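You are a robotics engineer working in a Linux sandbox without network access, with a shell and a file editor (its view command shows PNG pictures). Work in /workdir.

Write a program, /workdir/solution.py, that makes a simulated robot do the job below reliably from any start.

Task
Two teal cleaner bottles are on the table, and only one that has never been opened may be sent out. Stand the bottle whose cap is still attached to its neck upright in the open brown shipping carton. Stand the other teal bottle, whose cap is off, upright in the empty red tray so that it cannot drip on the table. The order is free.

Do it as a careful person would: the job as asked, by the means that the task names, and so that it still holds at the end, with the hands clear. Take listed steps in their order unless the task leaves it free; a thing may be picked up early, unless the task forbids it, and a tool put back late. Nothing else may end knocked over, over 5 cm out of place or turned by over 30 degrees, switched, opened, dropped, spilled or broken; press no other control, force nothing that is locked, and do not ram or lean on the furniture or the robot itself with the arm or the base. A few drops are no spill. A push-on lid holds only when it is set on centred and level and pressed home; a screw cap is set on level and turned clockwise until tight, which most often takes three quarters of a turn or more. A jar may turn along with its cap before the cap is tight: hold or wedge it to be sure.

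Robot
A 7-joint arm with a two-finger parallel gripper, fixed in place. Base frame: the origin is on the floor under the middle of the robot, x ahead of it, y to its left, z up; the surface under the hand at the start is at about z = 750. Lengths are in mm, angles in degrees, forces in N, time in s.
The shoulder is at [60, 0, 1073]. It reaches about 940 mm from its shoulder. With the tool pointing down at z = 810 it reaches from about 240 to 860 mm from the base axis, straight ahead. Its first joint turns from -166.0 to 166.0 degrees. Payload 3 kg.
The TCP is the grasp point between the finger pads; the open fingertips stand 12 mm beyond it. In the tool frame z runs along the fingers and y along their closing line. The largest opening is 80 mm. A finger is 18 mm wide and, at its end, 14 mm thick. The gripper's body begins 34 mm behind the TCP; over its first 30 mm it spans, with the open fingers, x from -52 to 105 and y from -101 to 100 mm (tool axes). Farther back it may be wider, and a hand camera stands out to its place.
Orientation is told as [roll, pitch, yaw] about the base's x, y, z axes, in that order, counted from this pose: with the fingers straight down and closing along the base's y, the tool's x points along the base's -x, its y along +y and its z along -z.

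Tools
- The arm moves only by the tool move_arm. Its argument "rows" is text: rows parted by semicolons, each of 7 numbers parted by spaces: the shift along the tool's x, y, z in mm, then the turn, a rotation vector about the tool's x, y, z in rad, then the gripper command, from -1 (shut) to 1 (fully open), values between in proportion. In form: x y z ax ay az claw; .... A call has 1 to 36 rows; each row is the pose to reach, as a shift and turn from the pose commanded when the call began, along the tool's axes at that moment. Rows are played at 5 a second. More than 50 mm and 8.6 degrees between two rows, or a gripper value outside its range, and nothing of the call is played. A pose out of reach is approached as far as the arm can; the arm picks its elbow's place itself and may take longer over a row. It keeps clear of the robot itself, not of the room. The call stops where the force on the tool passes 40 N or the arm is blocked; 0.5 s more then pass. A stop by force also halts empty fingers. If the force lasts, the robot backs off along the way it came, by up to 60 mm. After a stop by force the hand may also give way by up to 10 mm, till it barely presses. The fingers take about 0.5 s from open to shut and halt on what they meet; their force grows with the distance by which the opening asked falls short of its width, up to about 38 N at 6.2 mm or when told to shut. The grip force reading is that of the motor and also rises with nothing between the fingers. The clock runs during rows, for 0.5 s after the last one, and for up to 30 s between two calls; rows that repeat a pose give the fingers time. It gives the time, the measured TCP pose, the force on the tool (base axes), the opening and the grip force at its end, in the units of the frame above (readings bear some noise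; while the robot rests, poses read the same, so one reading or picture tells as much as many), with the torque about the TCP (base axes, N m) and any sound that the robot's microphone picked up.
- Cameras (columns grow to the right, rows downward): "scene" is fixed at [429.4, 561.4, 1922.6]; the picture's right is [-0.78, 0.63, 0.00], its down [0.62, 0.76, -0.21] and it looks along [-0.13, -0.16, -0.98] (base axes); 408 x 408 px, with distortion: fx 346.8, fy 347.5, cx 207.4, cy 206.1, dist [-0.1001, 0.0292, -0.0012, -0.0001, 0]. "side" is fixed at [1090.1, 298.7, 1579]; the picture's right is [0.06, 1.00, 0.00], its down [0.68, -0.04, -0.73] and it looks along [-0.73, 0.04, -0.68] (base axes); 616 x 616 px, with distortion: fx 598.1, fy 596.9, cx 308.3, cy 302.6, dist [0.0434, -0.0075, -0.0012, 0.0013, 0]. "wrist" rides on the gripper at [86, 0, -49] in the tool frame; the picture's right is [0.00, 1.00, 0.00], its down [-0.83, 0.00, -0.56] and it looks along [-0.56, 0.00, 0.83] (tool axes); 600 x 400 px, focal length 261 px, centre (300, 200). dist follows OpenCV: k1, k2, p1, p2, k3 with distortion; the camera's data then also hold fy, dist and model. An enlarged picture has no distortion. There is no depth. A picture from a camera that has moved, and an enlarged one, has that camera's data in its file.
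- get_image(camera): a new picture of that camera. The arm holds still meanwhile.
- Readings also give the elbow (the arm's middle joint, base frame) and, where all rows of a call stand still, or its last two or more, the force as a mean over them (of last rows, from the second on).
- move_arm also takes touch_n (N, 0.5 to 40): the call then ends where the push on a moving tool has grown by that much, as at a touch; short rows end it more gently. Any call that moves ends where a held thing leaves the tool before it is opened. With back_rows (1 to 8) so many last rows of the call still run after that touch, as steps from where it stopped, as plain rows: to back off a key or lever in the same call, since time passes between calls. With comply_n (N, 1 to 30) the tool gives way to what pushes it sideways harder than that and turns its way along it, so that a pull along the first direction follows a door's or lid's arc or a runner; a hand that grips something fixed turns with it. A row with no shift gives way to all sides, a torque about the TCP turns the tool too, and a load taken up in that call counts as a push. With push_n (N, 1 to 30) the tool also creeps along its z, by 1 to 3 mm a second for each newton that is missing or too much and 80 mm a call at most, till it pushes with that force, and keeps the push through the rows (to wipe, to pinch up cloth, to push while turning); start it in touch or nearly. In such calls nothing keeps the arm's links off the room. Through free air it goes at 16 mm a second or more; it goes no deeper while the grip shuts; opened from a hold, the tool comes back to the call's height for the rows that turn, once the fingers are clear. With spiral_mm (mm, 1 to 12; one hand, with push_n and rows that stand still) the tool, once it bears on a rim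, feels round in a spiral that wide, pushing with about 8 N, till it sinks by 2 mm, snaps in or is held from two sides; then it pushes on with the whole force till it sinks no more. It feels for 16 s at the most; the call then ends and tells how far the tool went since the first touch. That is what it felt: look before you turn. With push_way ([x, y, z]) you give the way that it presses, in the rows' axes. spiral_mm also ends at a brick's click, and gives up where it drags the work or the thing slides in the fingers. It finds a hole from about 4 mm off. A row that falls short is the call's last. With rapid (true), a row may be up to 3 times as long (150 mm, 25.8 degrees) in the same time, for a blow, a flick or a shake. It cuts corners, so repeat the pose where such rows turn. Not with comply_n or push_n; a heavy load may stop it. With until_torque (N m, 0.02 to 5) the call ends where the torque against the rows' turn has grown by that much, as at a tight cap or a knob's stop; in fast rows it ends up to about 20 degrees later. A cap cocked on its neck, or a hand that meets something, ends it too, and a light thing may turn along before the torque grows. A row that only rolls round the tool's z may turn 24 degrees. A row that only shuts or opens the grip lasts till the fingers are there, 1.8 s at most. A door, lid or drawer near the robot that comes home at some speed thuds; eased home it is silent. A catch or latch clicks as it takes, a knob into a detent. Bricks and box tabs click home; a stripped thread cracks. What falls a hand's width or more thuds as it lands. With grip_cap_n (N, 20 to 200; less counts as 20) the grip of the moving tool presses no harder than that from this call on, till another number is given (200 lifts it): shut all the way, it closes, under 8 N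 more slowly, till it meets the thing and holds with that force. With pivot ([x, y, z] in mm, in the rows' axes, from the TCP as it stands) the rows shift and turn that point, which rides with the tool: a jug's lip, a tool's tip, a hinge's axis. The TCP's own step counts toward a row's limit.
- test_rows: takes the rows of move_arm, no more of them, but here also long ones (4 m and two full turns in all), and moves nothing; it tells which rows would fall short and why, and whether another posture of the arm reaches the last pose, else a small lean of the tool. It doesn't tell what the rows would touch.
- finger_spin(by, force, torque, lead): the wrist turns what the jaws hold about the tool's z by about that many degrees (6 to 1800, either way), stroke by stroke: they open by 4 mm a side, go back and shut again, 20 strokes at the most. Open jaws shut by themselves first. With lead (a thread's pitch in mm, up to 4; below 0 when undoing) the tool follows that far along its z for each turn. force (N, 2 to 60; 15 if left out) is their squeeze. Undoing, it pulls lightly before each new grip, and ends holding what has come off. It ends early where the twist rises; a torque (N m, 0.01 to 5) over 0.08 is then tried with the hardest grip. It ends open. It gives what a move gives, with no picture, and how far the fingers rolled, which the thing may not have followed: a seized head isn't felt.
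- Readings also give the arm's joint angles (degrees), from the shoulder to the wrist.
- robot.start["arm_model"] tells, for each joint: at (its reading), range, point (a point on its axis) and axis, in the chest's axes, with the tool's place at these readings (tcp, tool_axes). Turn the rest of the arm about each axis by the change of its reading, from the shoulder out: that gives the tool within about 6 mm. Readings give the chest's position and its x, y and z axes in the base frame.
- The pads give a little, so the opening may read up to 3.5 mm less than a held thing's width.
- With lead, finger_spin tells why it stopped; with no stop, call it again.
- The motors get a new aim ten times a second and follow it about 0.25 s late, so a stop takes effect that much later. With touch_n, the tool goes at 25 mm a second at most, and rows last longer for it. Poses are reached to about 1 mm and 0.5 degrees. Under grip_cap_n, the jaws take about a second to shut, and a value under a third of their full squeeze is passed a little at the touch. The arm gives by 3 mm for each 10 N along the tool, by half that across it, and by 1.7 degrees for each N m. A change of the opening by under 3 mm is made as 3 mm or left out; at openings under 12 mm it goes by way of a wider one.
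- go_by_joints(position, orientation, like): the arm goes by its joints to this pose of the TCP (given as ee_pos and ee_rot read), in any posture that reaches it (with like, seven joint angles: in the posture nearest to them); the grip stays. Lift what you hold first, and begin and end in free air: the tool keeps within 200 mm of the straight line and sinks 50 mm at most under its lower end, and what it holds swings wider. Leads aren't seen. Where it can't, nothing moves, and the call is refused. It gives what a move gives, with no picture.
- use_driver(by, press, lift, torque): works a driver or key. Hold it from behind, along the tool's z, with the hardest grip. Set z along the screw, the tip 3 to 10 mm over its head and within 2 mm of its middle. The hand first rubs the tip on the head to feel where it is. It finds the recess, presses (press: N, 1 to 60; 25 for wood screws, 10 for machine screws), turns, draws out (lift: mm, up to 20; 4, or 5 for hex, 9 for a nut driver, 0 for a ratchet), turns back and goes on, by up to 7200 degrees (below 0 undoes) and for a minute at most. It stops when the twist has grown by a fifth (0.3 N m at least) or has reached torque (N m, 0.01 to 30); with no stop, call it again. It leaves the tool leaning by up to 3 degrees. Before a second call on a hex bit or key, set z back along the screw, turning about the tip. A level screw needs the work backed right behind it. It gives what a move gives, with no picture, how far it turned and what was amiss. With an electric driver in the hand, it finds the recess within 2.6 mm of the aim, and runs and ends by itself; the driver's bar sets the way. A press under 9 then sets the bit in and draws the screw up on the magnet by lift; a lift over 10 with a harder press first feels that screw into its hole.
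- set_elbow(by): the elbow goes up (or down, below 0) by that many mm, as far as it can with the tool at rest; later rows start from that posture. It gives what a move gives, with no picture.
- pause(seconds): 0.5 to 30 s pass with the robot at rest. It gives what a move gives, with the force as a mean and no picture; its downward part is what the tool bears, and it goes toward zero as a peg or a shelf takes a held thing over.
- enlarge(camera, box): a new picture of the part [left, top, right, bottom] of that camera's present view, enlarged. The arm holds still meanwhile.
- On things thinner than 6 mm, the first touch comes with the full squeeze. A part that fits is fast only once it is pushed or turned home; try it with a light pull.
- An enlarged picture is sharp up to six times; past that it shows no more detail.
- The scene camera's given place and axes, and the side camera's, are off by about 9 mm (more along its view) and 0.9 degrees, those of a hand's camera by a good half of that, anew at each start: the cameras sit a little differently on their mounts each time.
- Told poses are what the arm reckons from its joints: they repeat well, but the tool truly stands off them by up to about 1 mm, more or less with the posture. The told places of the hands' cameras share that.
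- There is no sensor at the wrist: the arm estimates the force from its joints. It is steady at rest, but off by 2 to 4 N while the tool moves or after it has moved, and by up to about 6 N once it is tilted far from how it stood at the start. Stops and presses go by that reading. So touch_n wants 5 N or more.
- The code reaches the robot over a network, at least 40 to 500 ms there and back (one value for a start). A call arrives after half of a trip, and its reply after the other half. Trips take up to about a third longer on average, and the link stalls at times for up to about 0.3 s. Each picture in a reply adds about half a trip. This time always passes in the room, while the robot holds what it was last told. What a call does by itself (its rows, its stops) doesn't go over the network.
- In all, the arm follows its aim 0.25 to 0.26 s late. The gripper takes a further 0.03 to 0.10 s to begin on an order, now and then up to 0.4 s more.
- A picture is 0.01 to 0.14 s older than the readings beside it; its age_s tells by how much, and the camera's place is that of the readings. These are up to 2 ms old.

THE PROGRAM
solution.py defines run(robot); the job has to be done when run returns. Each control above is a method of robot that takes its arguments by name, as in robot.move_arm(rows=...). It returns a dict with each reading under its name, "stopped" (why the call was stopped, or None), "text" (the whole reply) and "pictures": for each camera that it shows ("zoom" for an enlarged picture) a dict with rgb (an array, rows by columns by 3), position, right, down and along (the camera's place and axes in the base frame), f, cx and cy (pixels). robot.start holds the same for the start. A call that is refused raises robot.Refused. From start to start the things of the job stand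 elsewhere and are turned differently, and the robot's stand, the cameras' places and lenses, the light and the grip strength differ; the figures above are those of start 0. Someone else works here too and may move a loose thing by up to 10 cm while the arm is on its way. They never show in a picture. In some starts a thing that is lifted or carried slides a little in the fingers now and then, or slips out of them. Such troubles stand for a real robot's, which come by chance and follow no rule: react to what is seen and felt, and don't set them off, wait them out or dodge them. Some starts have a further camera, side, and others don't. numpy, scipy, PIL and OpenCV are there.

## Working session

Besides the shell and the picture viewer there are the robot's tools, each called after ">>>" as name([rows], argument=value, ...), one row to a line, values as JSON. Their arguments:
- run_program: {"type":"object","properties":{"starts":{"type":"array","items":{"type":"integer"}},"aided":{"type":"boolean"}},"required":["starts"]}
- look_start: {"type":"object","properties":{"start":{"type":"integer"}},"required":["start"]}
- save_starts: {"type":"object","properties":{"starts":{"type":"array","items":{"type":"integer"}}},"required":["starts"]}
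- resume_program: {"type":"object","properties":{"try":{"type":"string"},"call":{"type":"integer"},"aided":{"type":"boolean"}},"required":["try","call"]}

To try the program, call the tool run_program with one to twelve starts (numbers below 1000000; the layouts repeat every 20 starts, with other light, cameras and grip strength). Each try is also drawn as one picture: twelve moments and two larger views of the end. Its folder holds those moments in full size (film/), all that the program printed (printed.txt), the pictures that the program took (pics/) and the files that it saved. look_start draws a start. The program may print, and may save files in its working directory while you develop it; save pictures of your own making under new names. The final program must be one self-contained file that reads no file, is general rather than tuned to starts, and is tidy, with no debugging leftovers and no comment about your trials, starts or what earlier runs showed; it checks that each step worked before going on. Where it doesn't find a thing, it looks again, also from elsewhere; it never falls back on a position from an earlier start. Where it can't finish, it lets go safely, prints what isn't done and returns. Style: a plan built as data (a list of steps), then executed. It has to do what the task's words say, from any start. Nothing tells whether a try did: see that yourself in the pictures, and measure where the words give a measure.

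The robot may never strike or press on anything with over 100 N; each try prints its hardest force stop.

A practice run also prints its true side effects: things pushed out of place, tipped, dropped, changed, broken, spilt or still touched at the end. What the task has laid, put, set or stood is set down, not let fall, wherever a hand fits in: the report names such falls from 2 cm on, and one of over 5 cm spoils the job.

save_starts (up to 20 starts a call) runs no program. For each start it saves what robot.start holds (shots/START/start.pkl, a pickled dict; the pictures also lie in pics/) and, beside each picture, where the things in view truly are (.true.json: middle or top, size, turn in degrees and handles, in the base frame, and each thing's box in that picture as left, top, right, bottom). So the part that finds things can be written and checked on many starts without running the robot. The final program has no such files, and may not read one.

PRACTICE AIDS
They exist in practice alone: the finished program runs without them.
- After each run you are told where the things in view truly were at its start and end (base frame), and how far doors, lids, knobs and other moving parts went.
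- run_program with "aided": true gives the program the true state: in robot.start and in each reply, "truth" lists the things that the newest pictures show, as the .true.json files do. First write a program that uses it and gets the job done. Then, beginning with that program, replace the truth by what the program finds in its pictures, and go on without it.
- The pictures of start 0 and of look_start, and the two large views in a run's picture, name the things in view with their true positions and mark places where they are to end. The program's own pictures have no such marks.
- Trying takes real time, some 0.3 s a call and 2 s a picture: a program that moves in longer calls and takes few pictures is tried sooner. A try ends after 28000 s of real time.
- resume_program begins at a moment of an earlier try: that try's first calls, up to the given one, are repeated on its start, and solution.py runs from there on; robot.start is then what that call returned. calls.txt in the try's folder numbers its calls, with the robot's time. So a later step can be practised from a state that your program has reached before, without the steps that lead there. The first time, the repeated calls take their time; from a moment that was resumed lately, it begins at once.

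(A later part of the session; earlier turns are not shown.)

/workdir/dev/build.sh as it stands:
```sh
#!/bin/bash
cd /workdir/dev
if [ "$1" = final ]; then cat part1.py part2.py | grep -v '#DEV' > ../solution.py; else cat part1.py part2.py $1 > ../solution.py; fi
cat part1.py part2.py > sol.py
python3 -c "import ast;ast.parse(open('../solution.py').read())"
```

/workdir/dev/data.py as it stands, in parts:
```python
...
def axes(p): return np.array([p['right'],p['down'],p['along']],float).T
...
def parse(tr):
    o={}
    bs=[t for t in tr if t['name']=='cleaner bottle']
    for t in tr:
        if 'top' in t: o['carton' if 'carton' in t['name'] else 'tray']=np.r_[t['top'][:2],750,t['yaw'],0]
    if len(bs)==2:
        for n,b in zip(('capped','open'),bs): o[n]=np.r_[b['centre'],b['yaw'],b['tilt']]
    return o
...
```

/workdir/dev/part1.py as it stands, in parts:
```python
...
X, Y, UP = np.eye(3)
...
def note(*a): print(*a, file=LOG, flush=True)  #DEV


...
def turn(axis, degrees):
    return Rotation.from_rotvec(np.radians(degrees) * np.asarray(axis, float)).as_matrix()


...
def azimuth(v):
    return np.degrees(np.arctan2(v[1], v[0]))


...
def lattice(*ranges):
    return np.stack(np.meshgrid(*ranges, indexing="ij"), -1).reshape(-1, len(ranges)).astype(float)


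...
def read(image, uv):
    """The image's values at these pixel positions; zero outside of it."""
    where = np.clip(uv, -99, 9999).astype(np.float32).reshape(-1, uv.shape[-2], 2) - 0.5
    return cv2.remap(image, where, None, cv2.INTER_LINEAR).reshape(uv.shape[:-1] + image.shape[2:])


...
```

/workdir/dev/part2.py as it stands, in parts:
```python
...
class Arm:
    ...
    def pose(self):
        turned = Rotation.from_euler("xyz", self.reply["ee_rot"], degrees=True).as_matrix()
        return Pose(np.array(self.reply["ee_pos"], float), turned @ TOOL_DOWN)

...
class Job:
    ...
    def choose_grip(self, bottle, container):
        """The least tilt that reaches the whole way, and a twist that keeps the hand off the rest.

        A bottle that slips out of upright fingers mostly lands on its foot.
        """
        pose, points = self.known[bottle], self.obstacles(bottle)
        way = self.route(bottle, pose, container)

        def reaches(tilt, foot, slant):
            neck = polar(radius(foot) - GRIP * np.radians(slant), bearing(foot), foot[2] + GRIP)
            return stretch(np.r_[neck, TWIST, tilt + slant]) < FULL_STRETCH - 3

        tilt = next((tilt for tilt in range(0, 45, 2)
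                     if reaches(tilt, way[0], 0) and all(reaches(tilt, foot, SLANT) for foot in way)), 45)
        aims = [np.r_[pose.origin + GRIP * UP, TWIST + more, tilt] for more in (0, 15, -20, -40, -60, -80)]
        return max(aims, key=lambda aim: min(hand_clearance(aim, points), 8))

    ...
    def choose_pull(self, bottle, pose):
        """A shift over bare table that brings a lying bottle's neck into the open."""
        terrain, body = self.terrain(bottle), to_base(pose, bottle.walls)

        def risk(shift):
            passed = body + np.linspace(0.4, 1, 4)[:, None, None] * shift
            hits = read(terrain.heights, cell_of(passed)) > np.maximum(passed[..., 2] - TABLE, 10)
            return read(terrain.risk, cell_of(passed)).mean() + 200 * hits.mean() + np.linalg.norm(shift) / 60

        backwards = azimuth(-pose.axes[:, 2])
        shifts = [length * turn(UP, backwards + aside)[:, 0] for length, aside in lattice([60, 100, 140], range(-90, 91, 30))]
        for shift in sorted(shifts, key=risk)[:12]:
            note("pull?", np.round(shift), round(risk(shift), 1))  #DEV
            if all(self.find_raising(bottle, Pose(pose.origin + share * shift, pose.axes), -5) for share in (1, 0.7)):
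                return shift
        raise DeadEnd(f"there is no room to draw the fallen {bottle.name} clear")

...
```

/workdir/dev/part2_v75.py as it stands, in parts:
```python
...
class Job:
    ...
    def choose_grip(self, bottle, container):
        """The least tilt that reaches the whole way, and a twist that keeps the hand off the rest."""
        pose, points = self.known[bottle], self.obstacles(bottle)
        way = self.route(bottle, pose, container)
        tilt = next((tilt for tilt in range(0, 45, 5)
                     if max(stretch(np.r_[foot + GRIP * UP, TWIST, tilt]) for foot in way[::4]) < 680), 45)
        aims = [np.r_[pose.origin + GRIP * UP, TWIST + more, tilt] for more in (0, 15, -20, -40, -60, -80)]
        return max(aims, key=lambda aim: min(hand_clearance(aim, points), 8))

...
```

>>> run_program(starts=[53,72,76,77])

```text
start 53: the program ran to its end; ended at 172 s after 93 calls; force stops 0; side effects: none; picture: runs/081_start53/film.png
truly, at the start (base frame, mm): cleaner bottle middle [620.0, 354.0, 874.0], turned 114.0 degrees; shipping carton top [740.0, 197.0, 752.0], turned 52.0 degrees; cleaner bottle middle [334.0, 660.0, 874.0], turned -147.0 degrees; outgoing post tray top [40.0, 838.0, 752.0], turned 137.0 degrees; shipping carton back flap middle [657.0, 263.0, 891.0], turned to 115.0 degrees (shut 0.0, open 130.0); lid middle [620.0, 354.0, 989.0], turned 114.0 degrees; shipping carton front flap middle [824.0, 131.0, 891.0], turned to 115.0 degrees (shut 0.0, open 130.0); shipping carton middle [740.0, 197.0, 800.0], turned 52.0 degrees
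truly, at the end (base frame, mm): cleaner bottle middle [738.0, 199.0, 877.0], turned 99.0 degrees; shipping carton top [740.0, 197.0, 752.0], turned 52.0 degrees; cleaner bottle middle [37.0, 838.0, 878.0], turned -135.0 degrees; outgoing post tray top [40.0, 838.0, 752.0], turned 137.0 degrees; lid middle [738.0, 199.0, 992.0], turned 99.0 degrees; shipping carton back flap middle [657.0, 263.0, 891.0], turned to 115.0 degrees (shut 0.0, open 130.0); shipping carton front flap middle [824.0, 131.0, 891.0], turned to 115.0 degrees (shut 0.0, open 130.0); shipping carton middle [740.0, 197.0, 800.0], turned 52.0 degrees
truly, parts that move: shipping carton back flap turns from 0 (shut) to 130 (open) degrees: 115 at the start, 115 to 115 on the way, 115 at the end; shipping carton front flap turns from 0 (shut) to 130 (open) degrees: 115 at the start, 115 to 115 on the way, 115 at the end; adding machine zero key slides from 0 (shut) to 3 (open) mm: -0 at the start, -0 to -0 on the way, -0 at the end; adding machine total key slides from 0 (shut) to 3 (open) mm: -0 at the start, -0 to -0 on the way, -0 at the end; adding machine plus key slides from 0 (shut) to 3 (open) mm: -0 at the start, -0 to -0 on the way, -0 at the end; heavy stapler lever turns from 0 (shut) to 32 (open) degrees: -0 at the start, -0 to -0 on the way, -0 at the end; postal scale tare key slides from 0 (shut) to 3 (open) mm: -0 at the start, -0 to -0 on the way, -0 at the end
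lift: the open bottle has slid in the fingers
carry: the bottle slipped out of the fingers
Both bottles stand where they belong.

start 72: the program ran to its end; ended at 98 s after 55 calls; force stops 0; side effects: none; picture: runs/081_start72/film.png
truly, at the start (base frame, mm): cleaner bottle middle [414.0, 402.0, 874.0], turned 94.0 degrees; shipping carton top [583.0, 255.0, 752.0], turned 131.0 degrees; cleaner bottle middle [326.0, 531.0, 874.0], turned 76.0 degrees; outgoing post tray top [54.0, 825.0, 752.0], turned 176.0 degrees; lid middle [414.0, 402.0, 989.0], turned 94.0 degrees; shipping carton back flap middle [503.0, 185.0, 891.0], turned to 115.0 degrees (shut 0.0, open 130.0); shipping carton front flap middle [664.0, 325.0, 891.0], turned to 115.0 degrees (shut 0.0, open 130.0); shipping carton middle [583.0, 255.0, 800.0], turned 131.0 degrees; paper roll middle [509.0, 658.0, 778.0], turned -135.0 degrees; report middle [665.0, 552.0, 760.0], turned -133.0 degrees; report middle [665.0, 552.0, 753.0], turned -135.0 degrees
truly, at the end (base frame, mm): cleaner bottle middle [582.0, 259.0, 877.0], turned 72.0 degrees; shipping carton top [583.0, 255.0, 752.0], turned 131.0 degrees; cleaner bottle middle [48.0, 823.0, 878.0], turned 105.0 degrees; outgoing post tray top [54.0, 825.0, 752.0], turned 176.0 degrees; lid middle [582.0, 259.0, 992.0], turned 72.0 degrees; shipping carton back flap middle [503.0, 185.0, 891.0], turned to 115.0 degrees (shut 0.0, open 130.0); shipping carton front flap middle [664.0, 325.0, 891.0], turned to 115.0 degrees (shut 0.0, open 130.0); shipping carton middle [583.0, 255.0, 800.0], turned 131.0 degrees
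truly, parts that move: shipping carton back flap turns from 0 (shut) to 130 (open) degrees: 115 at the start, 115 to 115 on the way, 115 at the end; shipping carton front flap turns from 0 (shut) to 130 (open) degrees: 115 at the start, 115 to 115 on the way, 115 at the end; adding machine zero key slides from 0 (shut) to 3 (open) mm: -0 at the start, -0 to -0 on the way, -0 at the end; adding machine total key slides from 0 (shut) to 3 (open) mm: -0 at the start, -0 to -0 on the way, -0 at the end; postal scale tare key slides from 0 (shut) to 3 (open) mm: -0 at the start, -0 to -0 on the way, -0 at the end; postal scale power key slides from 0 (shut) to 3 (open) mm: -0 at the start, -0 to -0 on the way, -0 at the end
Both bottles stand where they belong.

start 76: the program ran to its end; ended at 105 s after 54 calls; force stops 0; side effects: none; picture: runs/081_start76/film.png
truly, at the start (base frame, mm): cleaner bottle middle [436.0, 445.0, 874.0], turned 168.0 degrees; shipping carton top [612.0, 261.0, 752.0], turned -65.0 degrees; cleaner bottle middle [258.0, 595.0, 874.0], turned -114.0 degrees; outgoing post tray top [61.0, 834.0, 752.0], turned -23.0 degrees; lid middle [436.0, 445.0, 989.0], turned 168.0 degrees; shipping carton front flap middle [515.0, 216.0, 891.0], turned to 115.0 degrees (shut 0.0, open 130.0); shipping carton middle [612.0, 261.0, 800.0], turned -65.0 degrees; shipping carton back flap middle [708.0, 306.0, 891.0], turned to 115.0 degrees (shut 0.0, open 130.0)
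truly, at the end (base frame, mm): cleaner bottle middle [614.0, 263.0, 877.0], turned 143.0 degrees; shipping carton top [612.0, 261.0, 752.0], turned -65.0 degrees; cleaner bottle middle [60.0, 835.0, 878.0], turned -93.0 degrees; outgoing post tray top [61.0, 834.0, 752.0], turned -23.0 degrees; lid middle [614.0, 263.0, 992.0], turned 143.0 degrees; shipping carton front flap middle [515.0, 216.0, 891.0], turned to 115.0 degrees (shut 0.0, open 130.0); shipping carton back flap middle [708.0, 306.0, 891.0], turned to 115.0 degrees (shut 0.0, open 130.0); shipping carton middle [612.0, 261.0, 800.0], turned -65.0 degrees
truly, parts that move: shipping carton front flap turns from 0 (shut) to 130 (open) degrees: 115 at the start, 115 to 115 on the way, 115 at the end; shipping carton back flap turns from 0 (shut) to 130 (open) degrees: 115 at the start, 115 to 115 on the way, 115 at the end; adding machine zero key slides from 0 (shut) to 3 (open) mm: -0 at the start, -0 to -0 on the way, -0 at the end; adding machine total key slides from 0 (shut) to 3 (open) mm: -0 at the start, -0 to -0 on the way, -0 at the end; postal scale tare key slides from 0 (shut) to 3 (open) mm: -0 at the start, -0 to -0 on the way, -0 at the end; postal scale power key slides from 0 (shut) to 3 (open) mm: -0 at the start, -0 to -0 on the way, -0 at the end
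Both bottles stand where they belong.

start 77: the program ran to its end; ended at 116 s after 74 calls; force stops 0; side effects: none; picture: runs/081_start77/film.png
truly, at the start (base frame, mm): cleaner bottle middle [479.0, 398.0, 874.0], turned 77.0 degrees; shipping carton top [637.0, 223.0, 752.0], turned 36.0 degrees; cleaner bottle middle [341.0, 594.0, 874.0], turned -147.0 degrees; outgoing post tray top [80.0, 834.0, 752.0], turned 157.0 degrees; lid middle [479.0, 398.0, 989.0], turned 77.0 degrees; shipping carton back flap middle [575.0, 310.0, 891.0], turned to 115.0 degrees (shut 0.0, open 130.0); lid middle [353.0, 707.0, 762.0], turned -135.0 degrees
truly, at the end (base frame, mm): cleaner bottle middle [635.0, 226.0, 877.0], turned 55.0 degrees; shipping carton top [637.0, 223.0, 752.0], turned 36.0 degrees; cleaner bottle middle [76.0, 830.0, 878.0], turned -123.0 degrees; outgoing post tray top [80.0, 834.0, 752.0], turned 157.0 degrees; lid middle [635.0, 226.0, 992.0], turned 55.0 degrees; shipping carton back flap middle [575.0, 310.0, 891.0], turned to 115.0 degrees (shut 0.0, open 130.0); shipping carton front flap middle [699.0, 136.0, 891.0], turned to 115.0 degrees (shut 0.0, open 130.0); shipping carton middle [637.0, 223.0, 800.0], turned 36.0 degrees
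truly, parts that move: shipping carton back flap turns from 0 (shut) to 130 (open) degrees: 115 at the start, 115 to 115 on the way, 115 at the end; shipping carton front flap turns from 0 (shut) to 130 (open) degrees: 115 at the start, 115 to 115 on the way, 115 at the end; adding machine zero key slides from 0 (shut) to 3 (open) mm: -0 at the start, -0 to -0 on the way, -0 at the end; adding machine total key slides from 0 (shut) to 3 (open) mm: -0 at the start, -0 to -0 on the way, -0 at the end; heavy stapler lever turns from 0 (shut) to 32 (open) degrees: -0 at the start, -0 to -0 on the way, -0 at the end; label printer print key slides from 0 (shut) to 3 (open) mm: -0 at the start, -0 to -0 on the way, -0 at the end; postal scale tare key slides from 0 (shut) to 3 (open) mm: -0 at the start, -0 to -0 on the way, -0 at the end; postal scale power key slides from 0 (shut) to 3 (open) mm: -0 at the start, -0 to -0 on the way, -0 at the end
lift: the capped bottle has slid in the fingers
Both bottles stand where they belong.
```

```bash
cd /workdir; cp dev/part1.py dev/part1_v81.py; cp dev/part2.py dev/part2_v81.py; for r in 081_start72 081_start76; do echo "### $r"; awk '/== lift \[.open/{f=1} f' runs/$r/log.txt | cut -c1-120 | head -24; done; echo "### 53"; awk '/== lift \[.open/{f=1} f' runs/081_start53/log.txt | cut -c1-120 | grep -A3 -B3 "^!!\|== let_go"
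```

```text
### 081_start72
== lift ['open bottle', 'red tray']
   71.4 [324.8, 530.0, 1059.3, -14.9, 7.8] F [-1.2, -0.7, -1.7] w 34.0 11  
held [-2.   2.2  1.4] 0.7 1.05
red tray [ 52. 833. 175.] [0.28 0.66 0.9 ]
== carry ['open bottle', 'red tray']
   74.9 [170.8, 643.6, 1060.1, -15.2, 8.0] F [-0.4, -0.8, -3.6] w 34.0 11  
held [-5.7 -8.4  0.3] 1.9 0.9
red tray [ 52. 830. 176.] [0.5  0.65 0.98]
   78.7 [45.7, 809.3, 1059.4, -14.9, 11.7] F [-2.7, -1.1, -4.0] w 34.0 12  
held [-4.6 -0.1  0.8] 4.0 1.1
red tray [ 52. 824. 176.] [0.8  0.63 0.93]
== set_down ['open bottle', 'red tray']
   80.6 [46.1, 813.2, 1025.0, -14.9, 10.4] F [-1.6, -1.0, -3.5] w 34.0 4  
   84.3 [46.9, 813.8, 991.1, -14.8, 10.7] F [-2.7, -0.9, -1.8] w 34.0 17 stopped in row 15: the force on the tool change
== let_go ['open bottle', 'red tray']
   86.0 [46.8, 813.9, 991.1, -14.8, 10.7] F [-2.0, -1.5, 0.2] w 40.1 4  
   87.3 [46.8, 813.9, 991.0, -14.8, 10.7] F [-2.1, -1.4, 0.5] w 80.0 2  
let go [ 2.9 -1.1  6.7] 0.7
   89.6 [42.8, 800.9, 1059.6, -14.6, 10.7] F [-1.3, 0.9, -0.8] w 80.0 6  
== confirm ['open bottle', 'red tray']
   91.1 [43.7, 761.6, 1130.3, -14.6, 10.7] F [-1.6, -0.5, -0.3] w 80.0 4  
   93.0 [52.2, 640.3, 1199.5, -14.8, 36.6] F [-5.3, -0.4, 0.4] w 80.0 6  
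open bottle [ 46.7 824.1 750. ] 99 0.0 match 1.29 cap -0.70
red tray [ 51. 826. 176.] [0.9  0.62 0.95]
### 081_start76
== lift ['open bottle', 'red tray']
   76.8 [257.9, 595.0, 1059.0, -14.9, 10.1] F [-0.2, 0.5, -2.5] w 33.6 11  
held [1.7 2.2 1. ] 0.7 1.14
red tray [ 60. 840. 157.] [0.36 0.66 0.97]
== carry ['open bottle', 'red tray']
   79.8 [198.7, 673.4, 1058.7, -15.0, 9.9] F [-0.9, -1.4, -0.6] w 33.6 6  
held [2.5 2.7 1. ] 1.0 1.07
red tray [ 60. 838. 157.] [0.53 0.64 0.98]
   84.0 [54.8, 820.3, 1059.5, -14.5, 15.0] F [-1.6, -1.4, -2.5] w 33.6 12  
held [1.1 1.7 0.8] 5.4 1.22
red tray [ 61. 836. 157.] [0.81 0.62 0.96]
== set_down ['open bottle', 'red tray']
   86.2 [56.2, 825.2, 1023.9, -14.9, 13.7] F [-0.8, -0.7, -2.3] w 33.6 4  
   89.9 [55.9, 825.2, 991.0, -15.0, 13.5] F [-2.3, -1.2, -1.2] w 33.6 16 stopped in row 14: the force on the tool change
== let_go ['open bottle', 'red tray']
   91.6 [55.8, 825.2, 991.0, -15.0, 13.6] F [-2.2, -1.6, 1.2] w 40.6 4  
   93.0 [55.9, 825.2, 991.0, -15.0, 13.6] F [-2.2, -1.6, 1.3] w 79.9 2  
let go [5.1 2.9 7.4] 0.78
   95.6 [51.8, 809.1, 1058.8, -15.3, 13.6] F [-0.3, 1.5, -0.3] w 79.9 6  
== confirm ['open bottle', 'red tray']
   97.1 [52.7, 773.4, 1130.9, -15.2, 13.6] F [-1.0, -1.0, 1.7] w 79.9 3  
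   99.3 [60.2, 640.1, 1199.2, -14.5, 37.8] F [-0.5, 0.0, 0.6] w 79.9 6  
open bottle [ 60.  840.2 750. ] 85 0.0 match 1.30 cap -0.83
red tray [ 62. 839. 157.] [0.9  0.64 0.97]
### 53
== lift ['open bottle', 'red tray']
   78.6 [333.7, 660.5, 1059.4, -15.0, 9.8] F [-0.1, 0.4, -2.5] w 32.7 11  
held [  1.1  -5.  -21.8] 0.9 1.32
!! the open bottle has slid in the fingers
   80.5 [335.0, 659.8, 1059.4, -14.9, 10.1] F [-0.1, 0.7, -3.2] w 32.7 2  
   82.1 [334.8, 659.8, 1021.0, -15.0, 10.1] F [0.5, -0.7, -2.3] w 32.7 4  
   84.5 [335.7, 659.9, 1006.7, -14.9, 9.8] F [1.0, 0.5, -1.9] w 32.7 17 stopped in row 8: the force on the tool changed 
--
red tray [ 38. 838. 137.] [0.61 0.73 0.98]
== carry ['open bottle', 'red tray']
   112.0 [215.1, 698.3, 1058.8, -15.2, 9.9] F [2.3, -0.8, -0.2] w 0.0 8 stopped in row 8: the held thing left the tool; 
!! the bottle slipped out of the fingers
   114.2 [215.0, 698.3, 1058.9, -15.1, 9.9] F [2.1, -0.6, -0.1] w 15.9 6  
   116.2 [210.4, 689.0, 1117.8, -15.3, 9.9] F [0.1, 0.5, -1.1] w 15.9 6  
   117.8 [210.3, 689.0, 1117.8, -15.3, 9.9] F [0.1, 0.5, -1.1] w 80.0 2  
--
== set_down ['open bottle', 'red tray']
   152.7 [37.3, 823.8, 1023.5, -14.9, 13.2] F [-0.2, 0.4, -2.0] w 32.9 4  
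   156.4 [37.3, 823.3, 993.1, -14.4, 13.2] F [2.5, -0.8, -1.9] w 32.9 17 stopped in row 14: the force on the tool change
== let_go ['open bottle', 'red tray']
   158.2 [37.2, 823.3, 993.1, -14.9, 13.2] F [1.7, -1.0, -2.3] w 39.9 4  
   159.6 [37.2, 823.3, 993.1, -14.9, 13.2] F [1.8, -1.1, -2.2] w 79.9 2  
let go [11.2 -5.2 10.9] 0.87
```

```bash
cd /workdir/dev; python3 - <<'E'
p=open('/workdir/dev/part2.py').read()
old=p[p.index('        backwards = azimuth(-pose'):p.index('            note("pull?"')]
new='''        shifts = [length * turn(UP, azimuth(-pose.axes[:, 2]) + aside)[:, 0]
                  for length, aside in lattice(range(60, 261, 40), range(-90, 91, 30))]
        for shift in sorted((shift for shift in shifts if risk(shift) < 20), key=risk):
'''
p=p.replace(old,new)
open('/workdir/dev/part2.py','w').write(p)
E
./build.sh; grep -h "^pull?" ../runs/07[1-4]*/log.txt | awk '{print $NF}' | tr '\n' ' '; grep -n "8[3-7]\.[0-9] s" ../runs/079_start53/calls.txt
```

```text
5.1 5.2 5.4 5.7 5.7 5.4 5.5 5.5 5.7 6.0 6.2 26.8 27.1 27.2 27.6 27.7 29.3 31.8 32.1 34.9 35.1 35.3 35.5 26.6 27.0 27.0 27.1 27.7 5.7 5.1 40:40 83.6 s move_arm
41:41 85.0 s move_arm
42:42 87.6 s move_arm
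43:43 87.9 s get_image
```

>>> resume_program(try="runs/079_start53", call=41)

```text
start 53: the program ran to its end; ended at 335 s after 120 calls; force stops 0; side effects: none; picture: runs/082_start53/film.png
truly, at the start (base frame, mm): cleaner bottle middle [620.0, 354.0, 874.0], turned 114.0 degrees; shipping carton top [740.0, 197.0, 752.0], turned 52.0 degrees; cleaner bottle middle [334.0, 660.0, 874.0], turned -147.0 degrees; outgoing post tray top [40.0, 838.0, 752.0], turned 137.0 degrees; shipping carton back flap middle [657.0, 263.0, 891.0], turned to 115.0 degrees (shut 0.0, open 130.0); lid middle [620.0, 354.0, 989.0], turned 114.0 degrees; shipping carton front flap middle [824.0, 131.0, 891.0], turned to 115.0 degrees (shut 0.0, open 130.0); shipping carton middle [740.0, 197.0, 800.0], turned 52.0 degrees
truly, at the end (base frame, mm): cleaner bottle middle [741.0, 199.0, 877.0], turned 99.0 degrees; shipping carton top [740.0, 197.0, 752.0], turned 52.0 degrees; cleaner bottle middle [38.0, 832.0, 878.0], turned -150.0 degrees; outgoing post tray top [40.0, 838.0, 752.0], turned 137.0 degrees; lid middle [741.0, 199.0, 992.0], turned 99.0 degrees; shipping carton back flap middle [657.0, 263.0, 891.0], turned to 115.1 degrees (shut 0.0, open 130.0); shipping carton front flap middle [824.0, 131.0, 891.0], turned to 115.1 degrees (shut 0.0, open 130.0); shipping carton middle [740.0, 197.0, 800.0], turned 52.0 degrees
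truly, parts that move: shipping carton back flap turns from 0 (shut) to 130 (open) degrees: 115 at the start, 115 to 115.1 on the way, 115.1 at the end; shipping carton front flap turns from 0 (shut) to 130 (open) degrees: 115 at the start, 115 to 115.1 on the way, 115.1 at the end; adding machine zero key slides from 0 (shut) to 3 (open) mm: -0 at the start, -0 to -0 on the way, -0 at the end; adding machine total key slides from 0 (shut) to 3 (open) mm: -0 at the start, -0 to -0 on the way, -0 at the end; adding machine plus key slides from 0 (shut) to 3 (open) mm: -0 at the start, -0 to -0 on the way, -0 at the end; heavy stapler lever turns from 0 (shut) to 32 (open) degrees: -0 at the start, -0 to -0 on the way, -0 at the end; postal scale tare key slides from 0 (shut) to 3 (open) mm: -0 at the start, -0 to -0 on the way, -0 at the end; label printer print key slides from 0 (shut) to 3 (open) mm: -0 at the start, -0 to -0 on the way, -0 at the end
lift: the bottle slipped out of the fingers
locate: the open bottle has fallen over
grasp_fallen: the neck of the fallen open bottle cannot be reached
locate: the open bottle has fallen over
Both bottles stand where they belong.
```

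```bash
cd /workdir/dev; python3 - <<'E'
p=open('/workdir/dev/part2.py').read()
old='''        """The least tilt that reaches the whole way, and a twist that keeps the hand off the rest.

        A bottle that slips out of upright fingers mostly lands on its foot.
        """
'''
new='''        """The least tilt that reaches the whole way, and a twist that keeps the hand off the rest."""
'''
assert old in p
p=p.replace(old,new)
open('/workdir/dev/part2.py','w').write(p)
E
./build.sh final; cd ..; wc -l solution.py; awk 'length>120{print FILENAME": "FNR": "length": "$0}' solution.py; grep -n "note(\|LOG\|DEV\|open(" solution.py; python3 -m pyflakes solution.py 2>&1 | head; python3 - <<'E'
import ast,re
src=open('/workdir/solution.py').read()
t=ast.parse(src)
names=set()
for n in ast.walk(t):
    if isinstance(n,(ast.FunctionDef,ast.ClassDef)): names.add(n.name)
    if isinstance(n,ast.Name) and isinstance(n.ctx,ast.Store): names.add(n.id)
    if isinstance(n,ast.Attribute) and isinstance(n.ctx,ast.Store): names.add(n.attr)
print([n for n in names if len(re.findall(r'\b'+n+r'\b',src))<2])
for f in ast.walk(t):
    if isinstance(f,ast.FunctionDef):
        st={n.id for n in ast.walk(f) if isinstance(n,ast.Name) and isinstance(n.ctx,ast.Store)}
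        ld={n.id for n in ast.walk(f) if isinstance(n,ast.Name) and isinstance(n.ctx,ast.Load)}
        if st-ld-{'_'}: print(f.name,st-ld)
E
grep -n "#" solution.py | grep -v "# -----"
```

```text
1163 solution.py
solution.py: 1009: 122:             awkward = abs(tilt) / 20 + max(abs(last_tilt) - 75, 0) / 8 + abs(last_twist - twist) / 60 + 2 * (twist < -180)
solution.py: 1055: 121:         aim = max((np.r_[top, *choice] for top in tops for choice in lattice(range(-15, -200, -20), [0, 20])), key=merit)
python3.13: No module named pyflakes
[]
306:        self.least_on_edges = 0.35 if flap else 0.43  # a flap may stand at another angle
513:GRIP = 235.0        # height on a bottle at which the pads hold it
514:CARRY = 74.0        # least height of a carried bottle's foot over the table
515:TWIST = -15.0       # the usual twist: the hand camera looks back from the far side
516:SLANT = 5.0         # a carried bottle may lean this much, foot outward, where the arm's reach ends
517:FULL_STRETCH = 705  # the most that is asked of the arm, from shoulder to wrist
698:        # The table surely spans the places where things stand, and runs on behind them.
748:        self.swept = []         # the views of the last search
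749:        self.held = None        # the bottle's pose in the hand's frame
750:        self.trail = []         # aims that led here from where the bottle was picked up
1081:        # The jaws open only just over the neck, so that they part it from what stands beside it.
```

```bash
cd /workdir; awk 'length>120 {print FILENAME": "FNR": "$0}' dev/part1.py dev/part2.py solution.py; cat dev/build.sh
```

```text
dev/part1.py: 354:         note(self.name, np.round(x), np.round((np.max(free, 0).mean(), total / (np.sum(free) + 1), coloured / (np.sum(shown) + 1)), 2))  #DEV
dev/part1.py: 444:         note(self.name, np.round(pose.origin, 1), round(azimuth(pose.axes[:, 0])), round(lean(pose), 1), "match %.2f cap %.2f" % (value, cap_evidence(views, pose) if value > 0.78 else 9))  #DEV
dev/part1.py: 485:         note("fallen", np.round(to_base(pose, 124 * UP)), round(lean(pose)), round(azimuth(pose.axes[:, 2])), round(value, 2), "fill %.2f" % self.filled(views, to_base(pose, self.unlabelled)))  #DEV
dev/part2.py: 122:         l = self.reply; note("  ", l["time_s"], np.round(self.aim, 1).tolist(), "F", l["wrist_force"], "w", l["width"], len(rows), str(l["stopped"] or "")[:70], [x for x in l["text"].split("\n") if x.startswith("heard") or "short" in x] or "")  #DEV
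dev/part2.py: 508:             awkward = abs(tilt) / 20 + max(abs(last_tilt) - 75, 0) / 8 + abs(last_twist - twist) / 60 + 2 * (twist < -180)
dev/part2.py: 556:         aim = max((np.r_[top, *choice] for top in tops for choice in lattice(range(-15, -200, -20), [0, 20])), key=merit)
solution.py: 1009:             awkward = abs(tilt) / 20 + max(abs(last_tilt) - 75, 0) / 8 + abs(last_twist - twist) / 60 + 2 * (twist < -180)
solution.py: 1055:         aim = max((np.r_[top, *choice] for top in tops for choice in lattice(range(-15, -200, -20), [0, 20])), key=merit)
#!/bin/bash
cd /workdir/dev
if [ "$1" = final ]; then cat part1.py part2.py | grep -v '#DEV' > ../solution.py; else cat part1.py part2.py $1 > ../solution.py; fi
cat part1.py part2.py > sol.py
python3 -c "import ast;ast.parse(open('../solution.py').read())"
```

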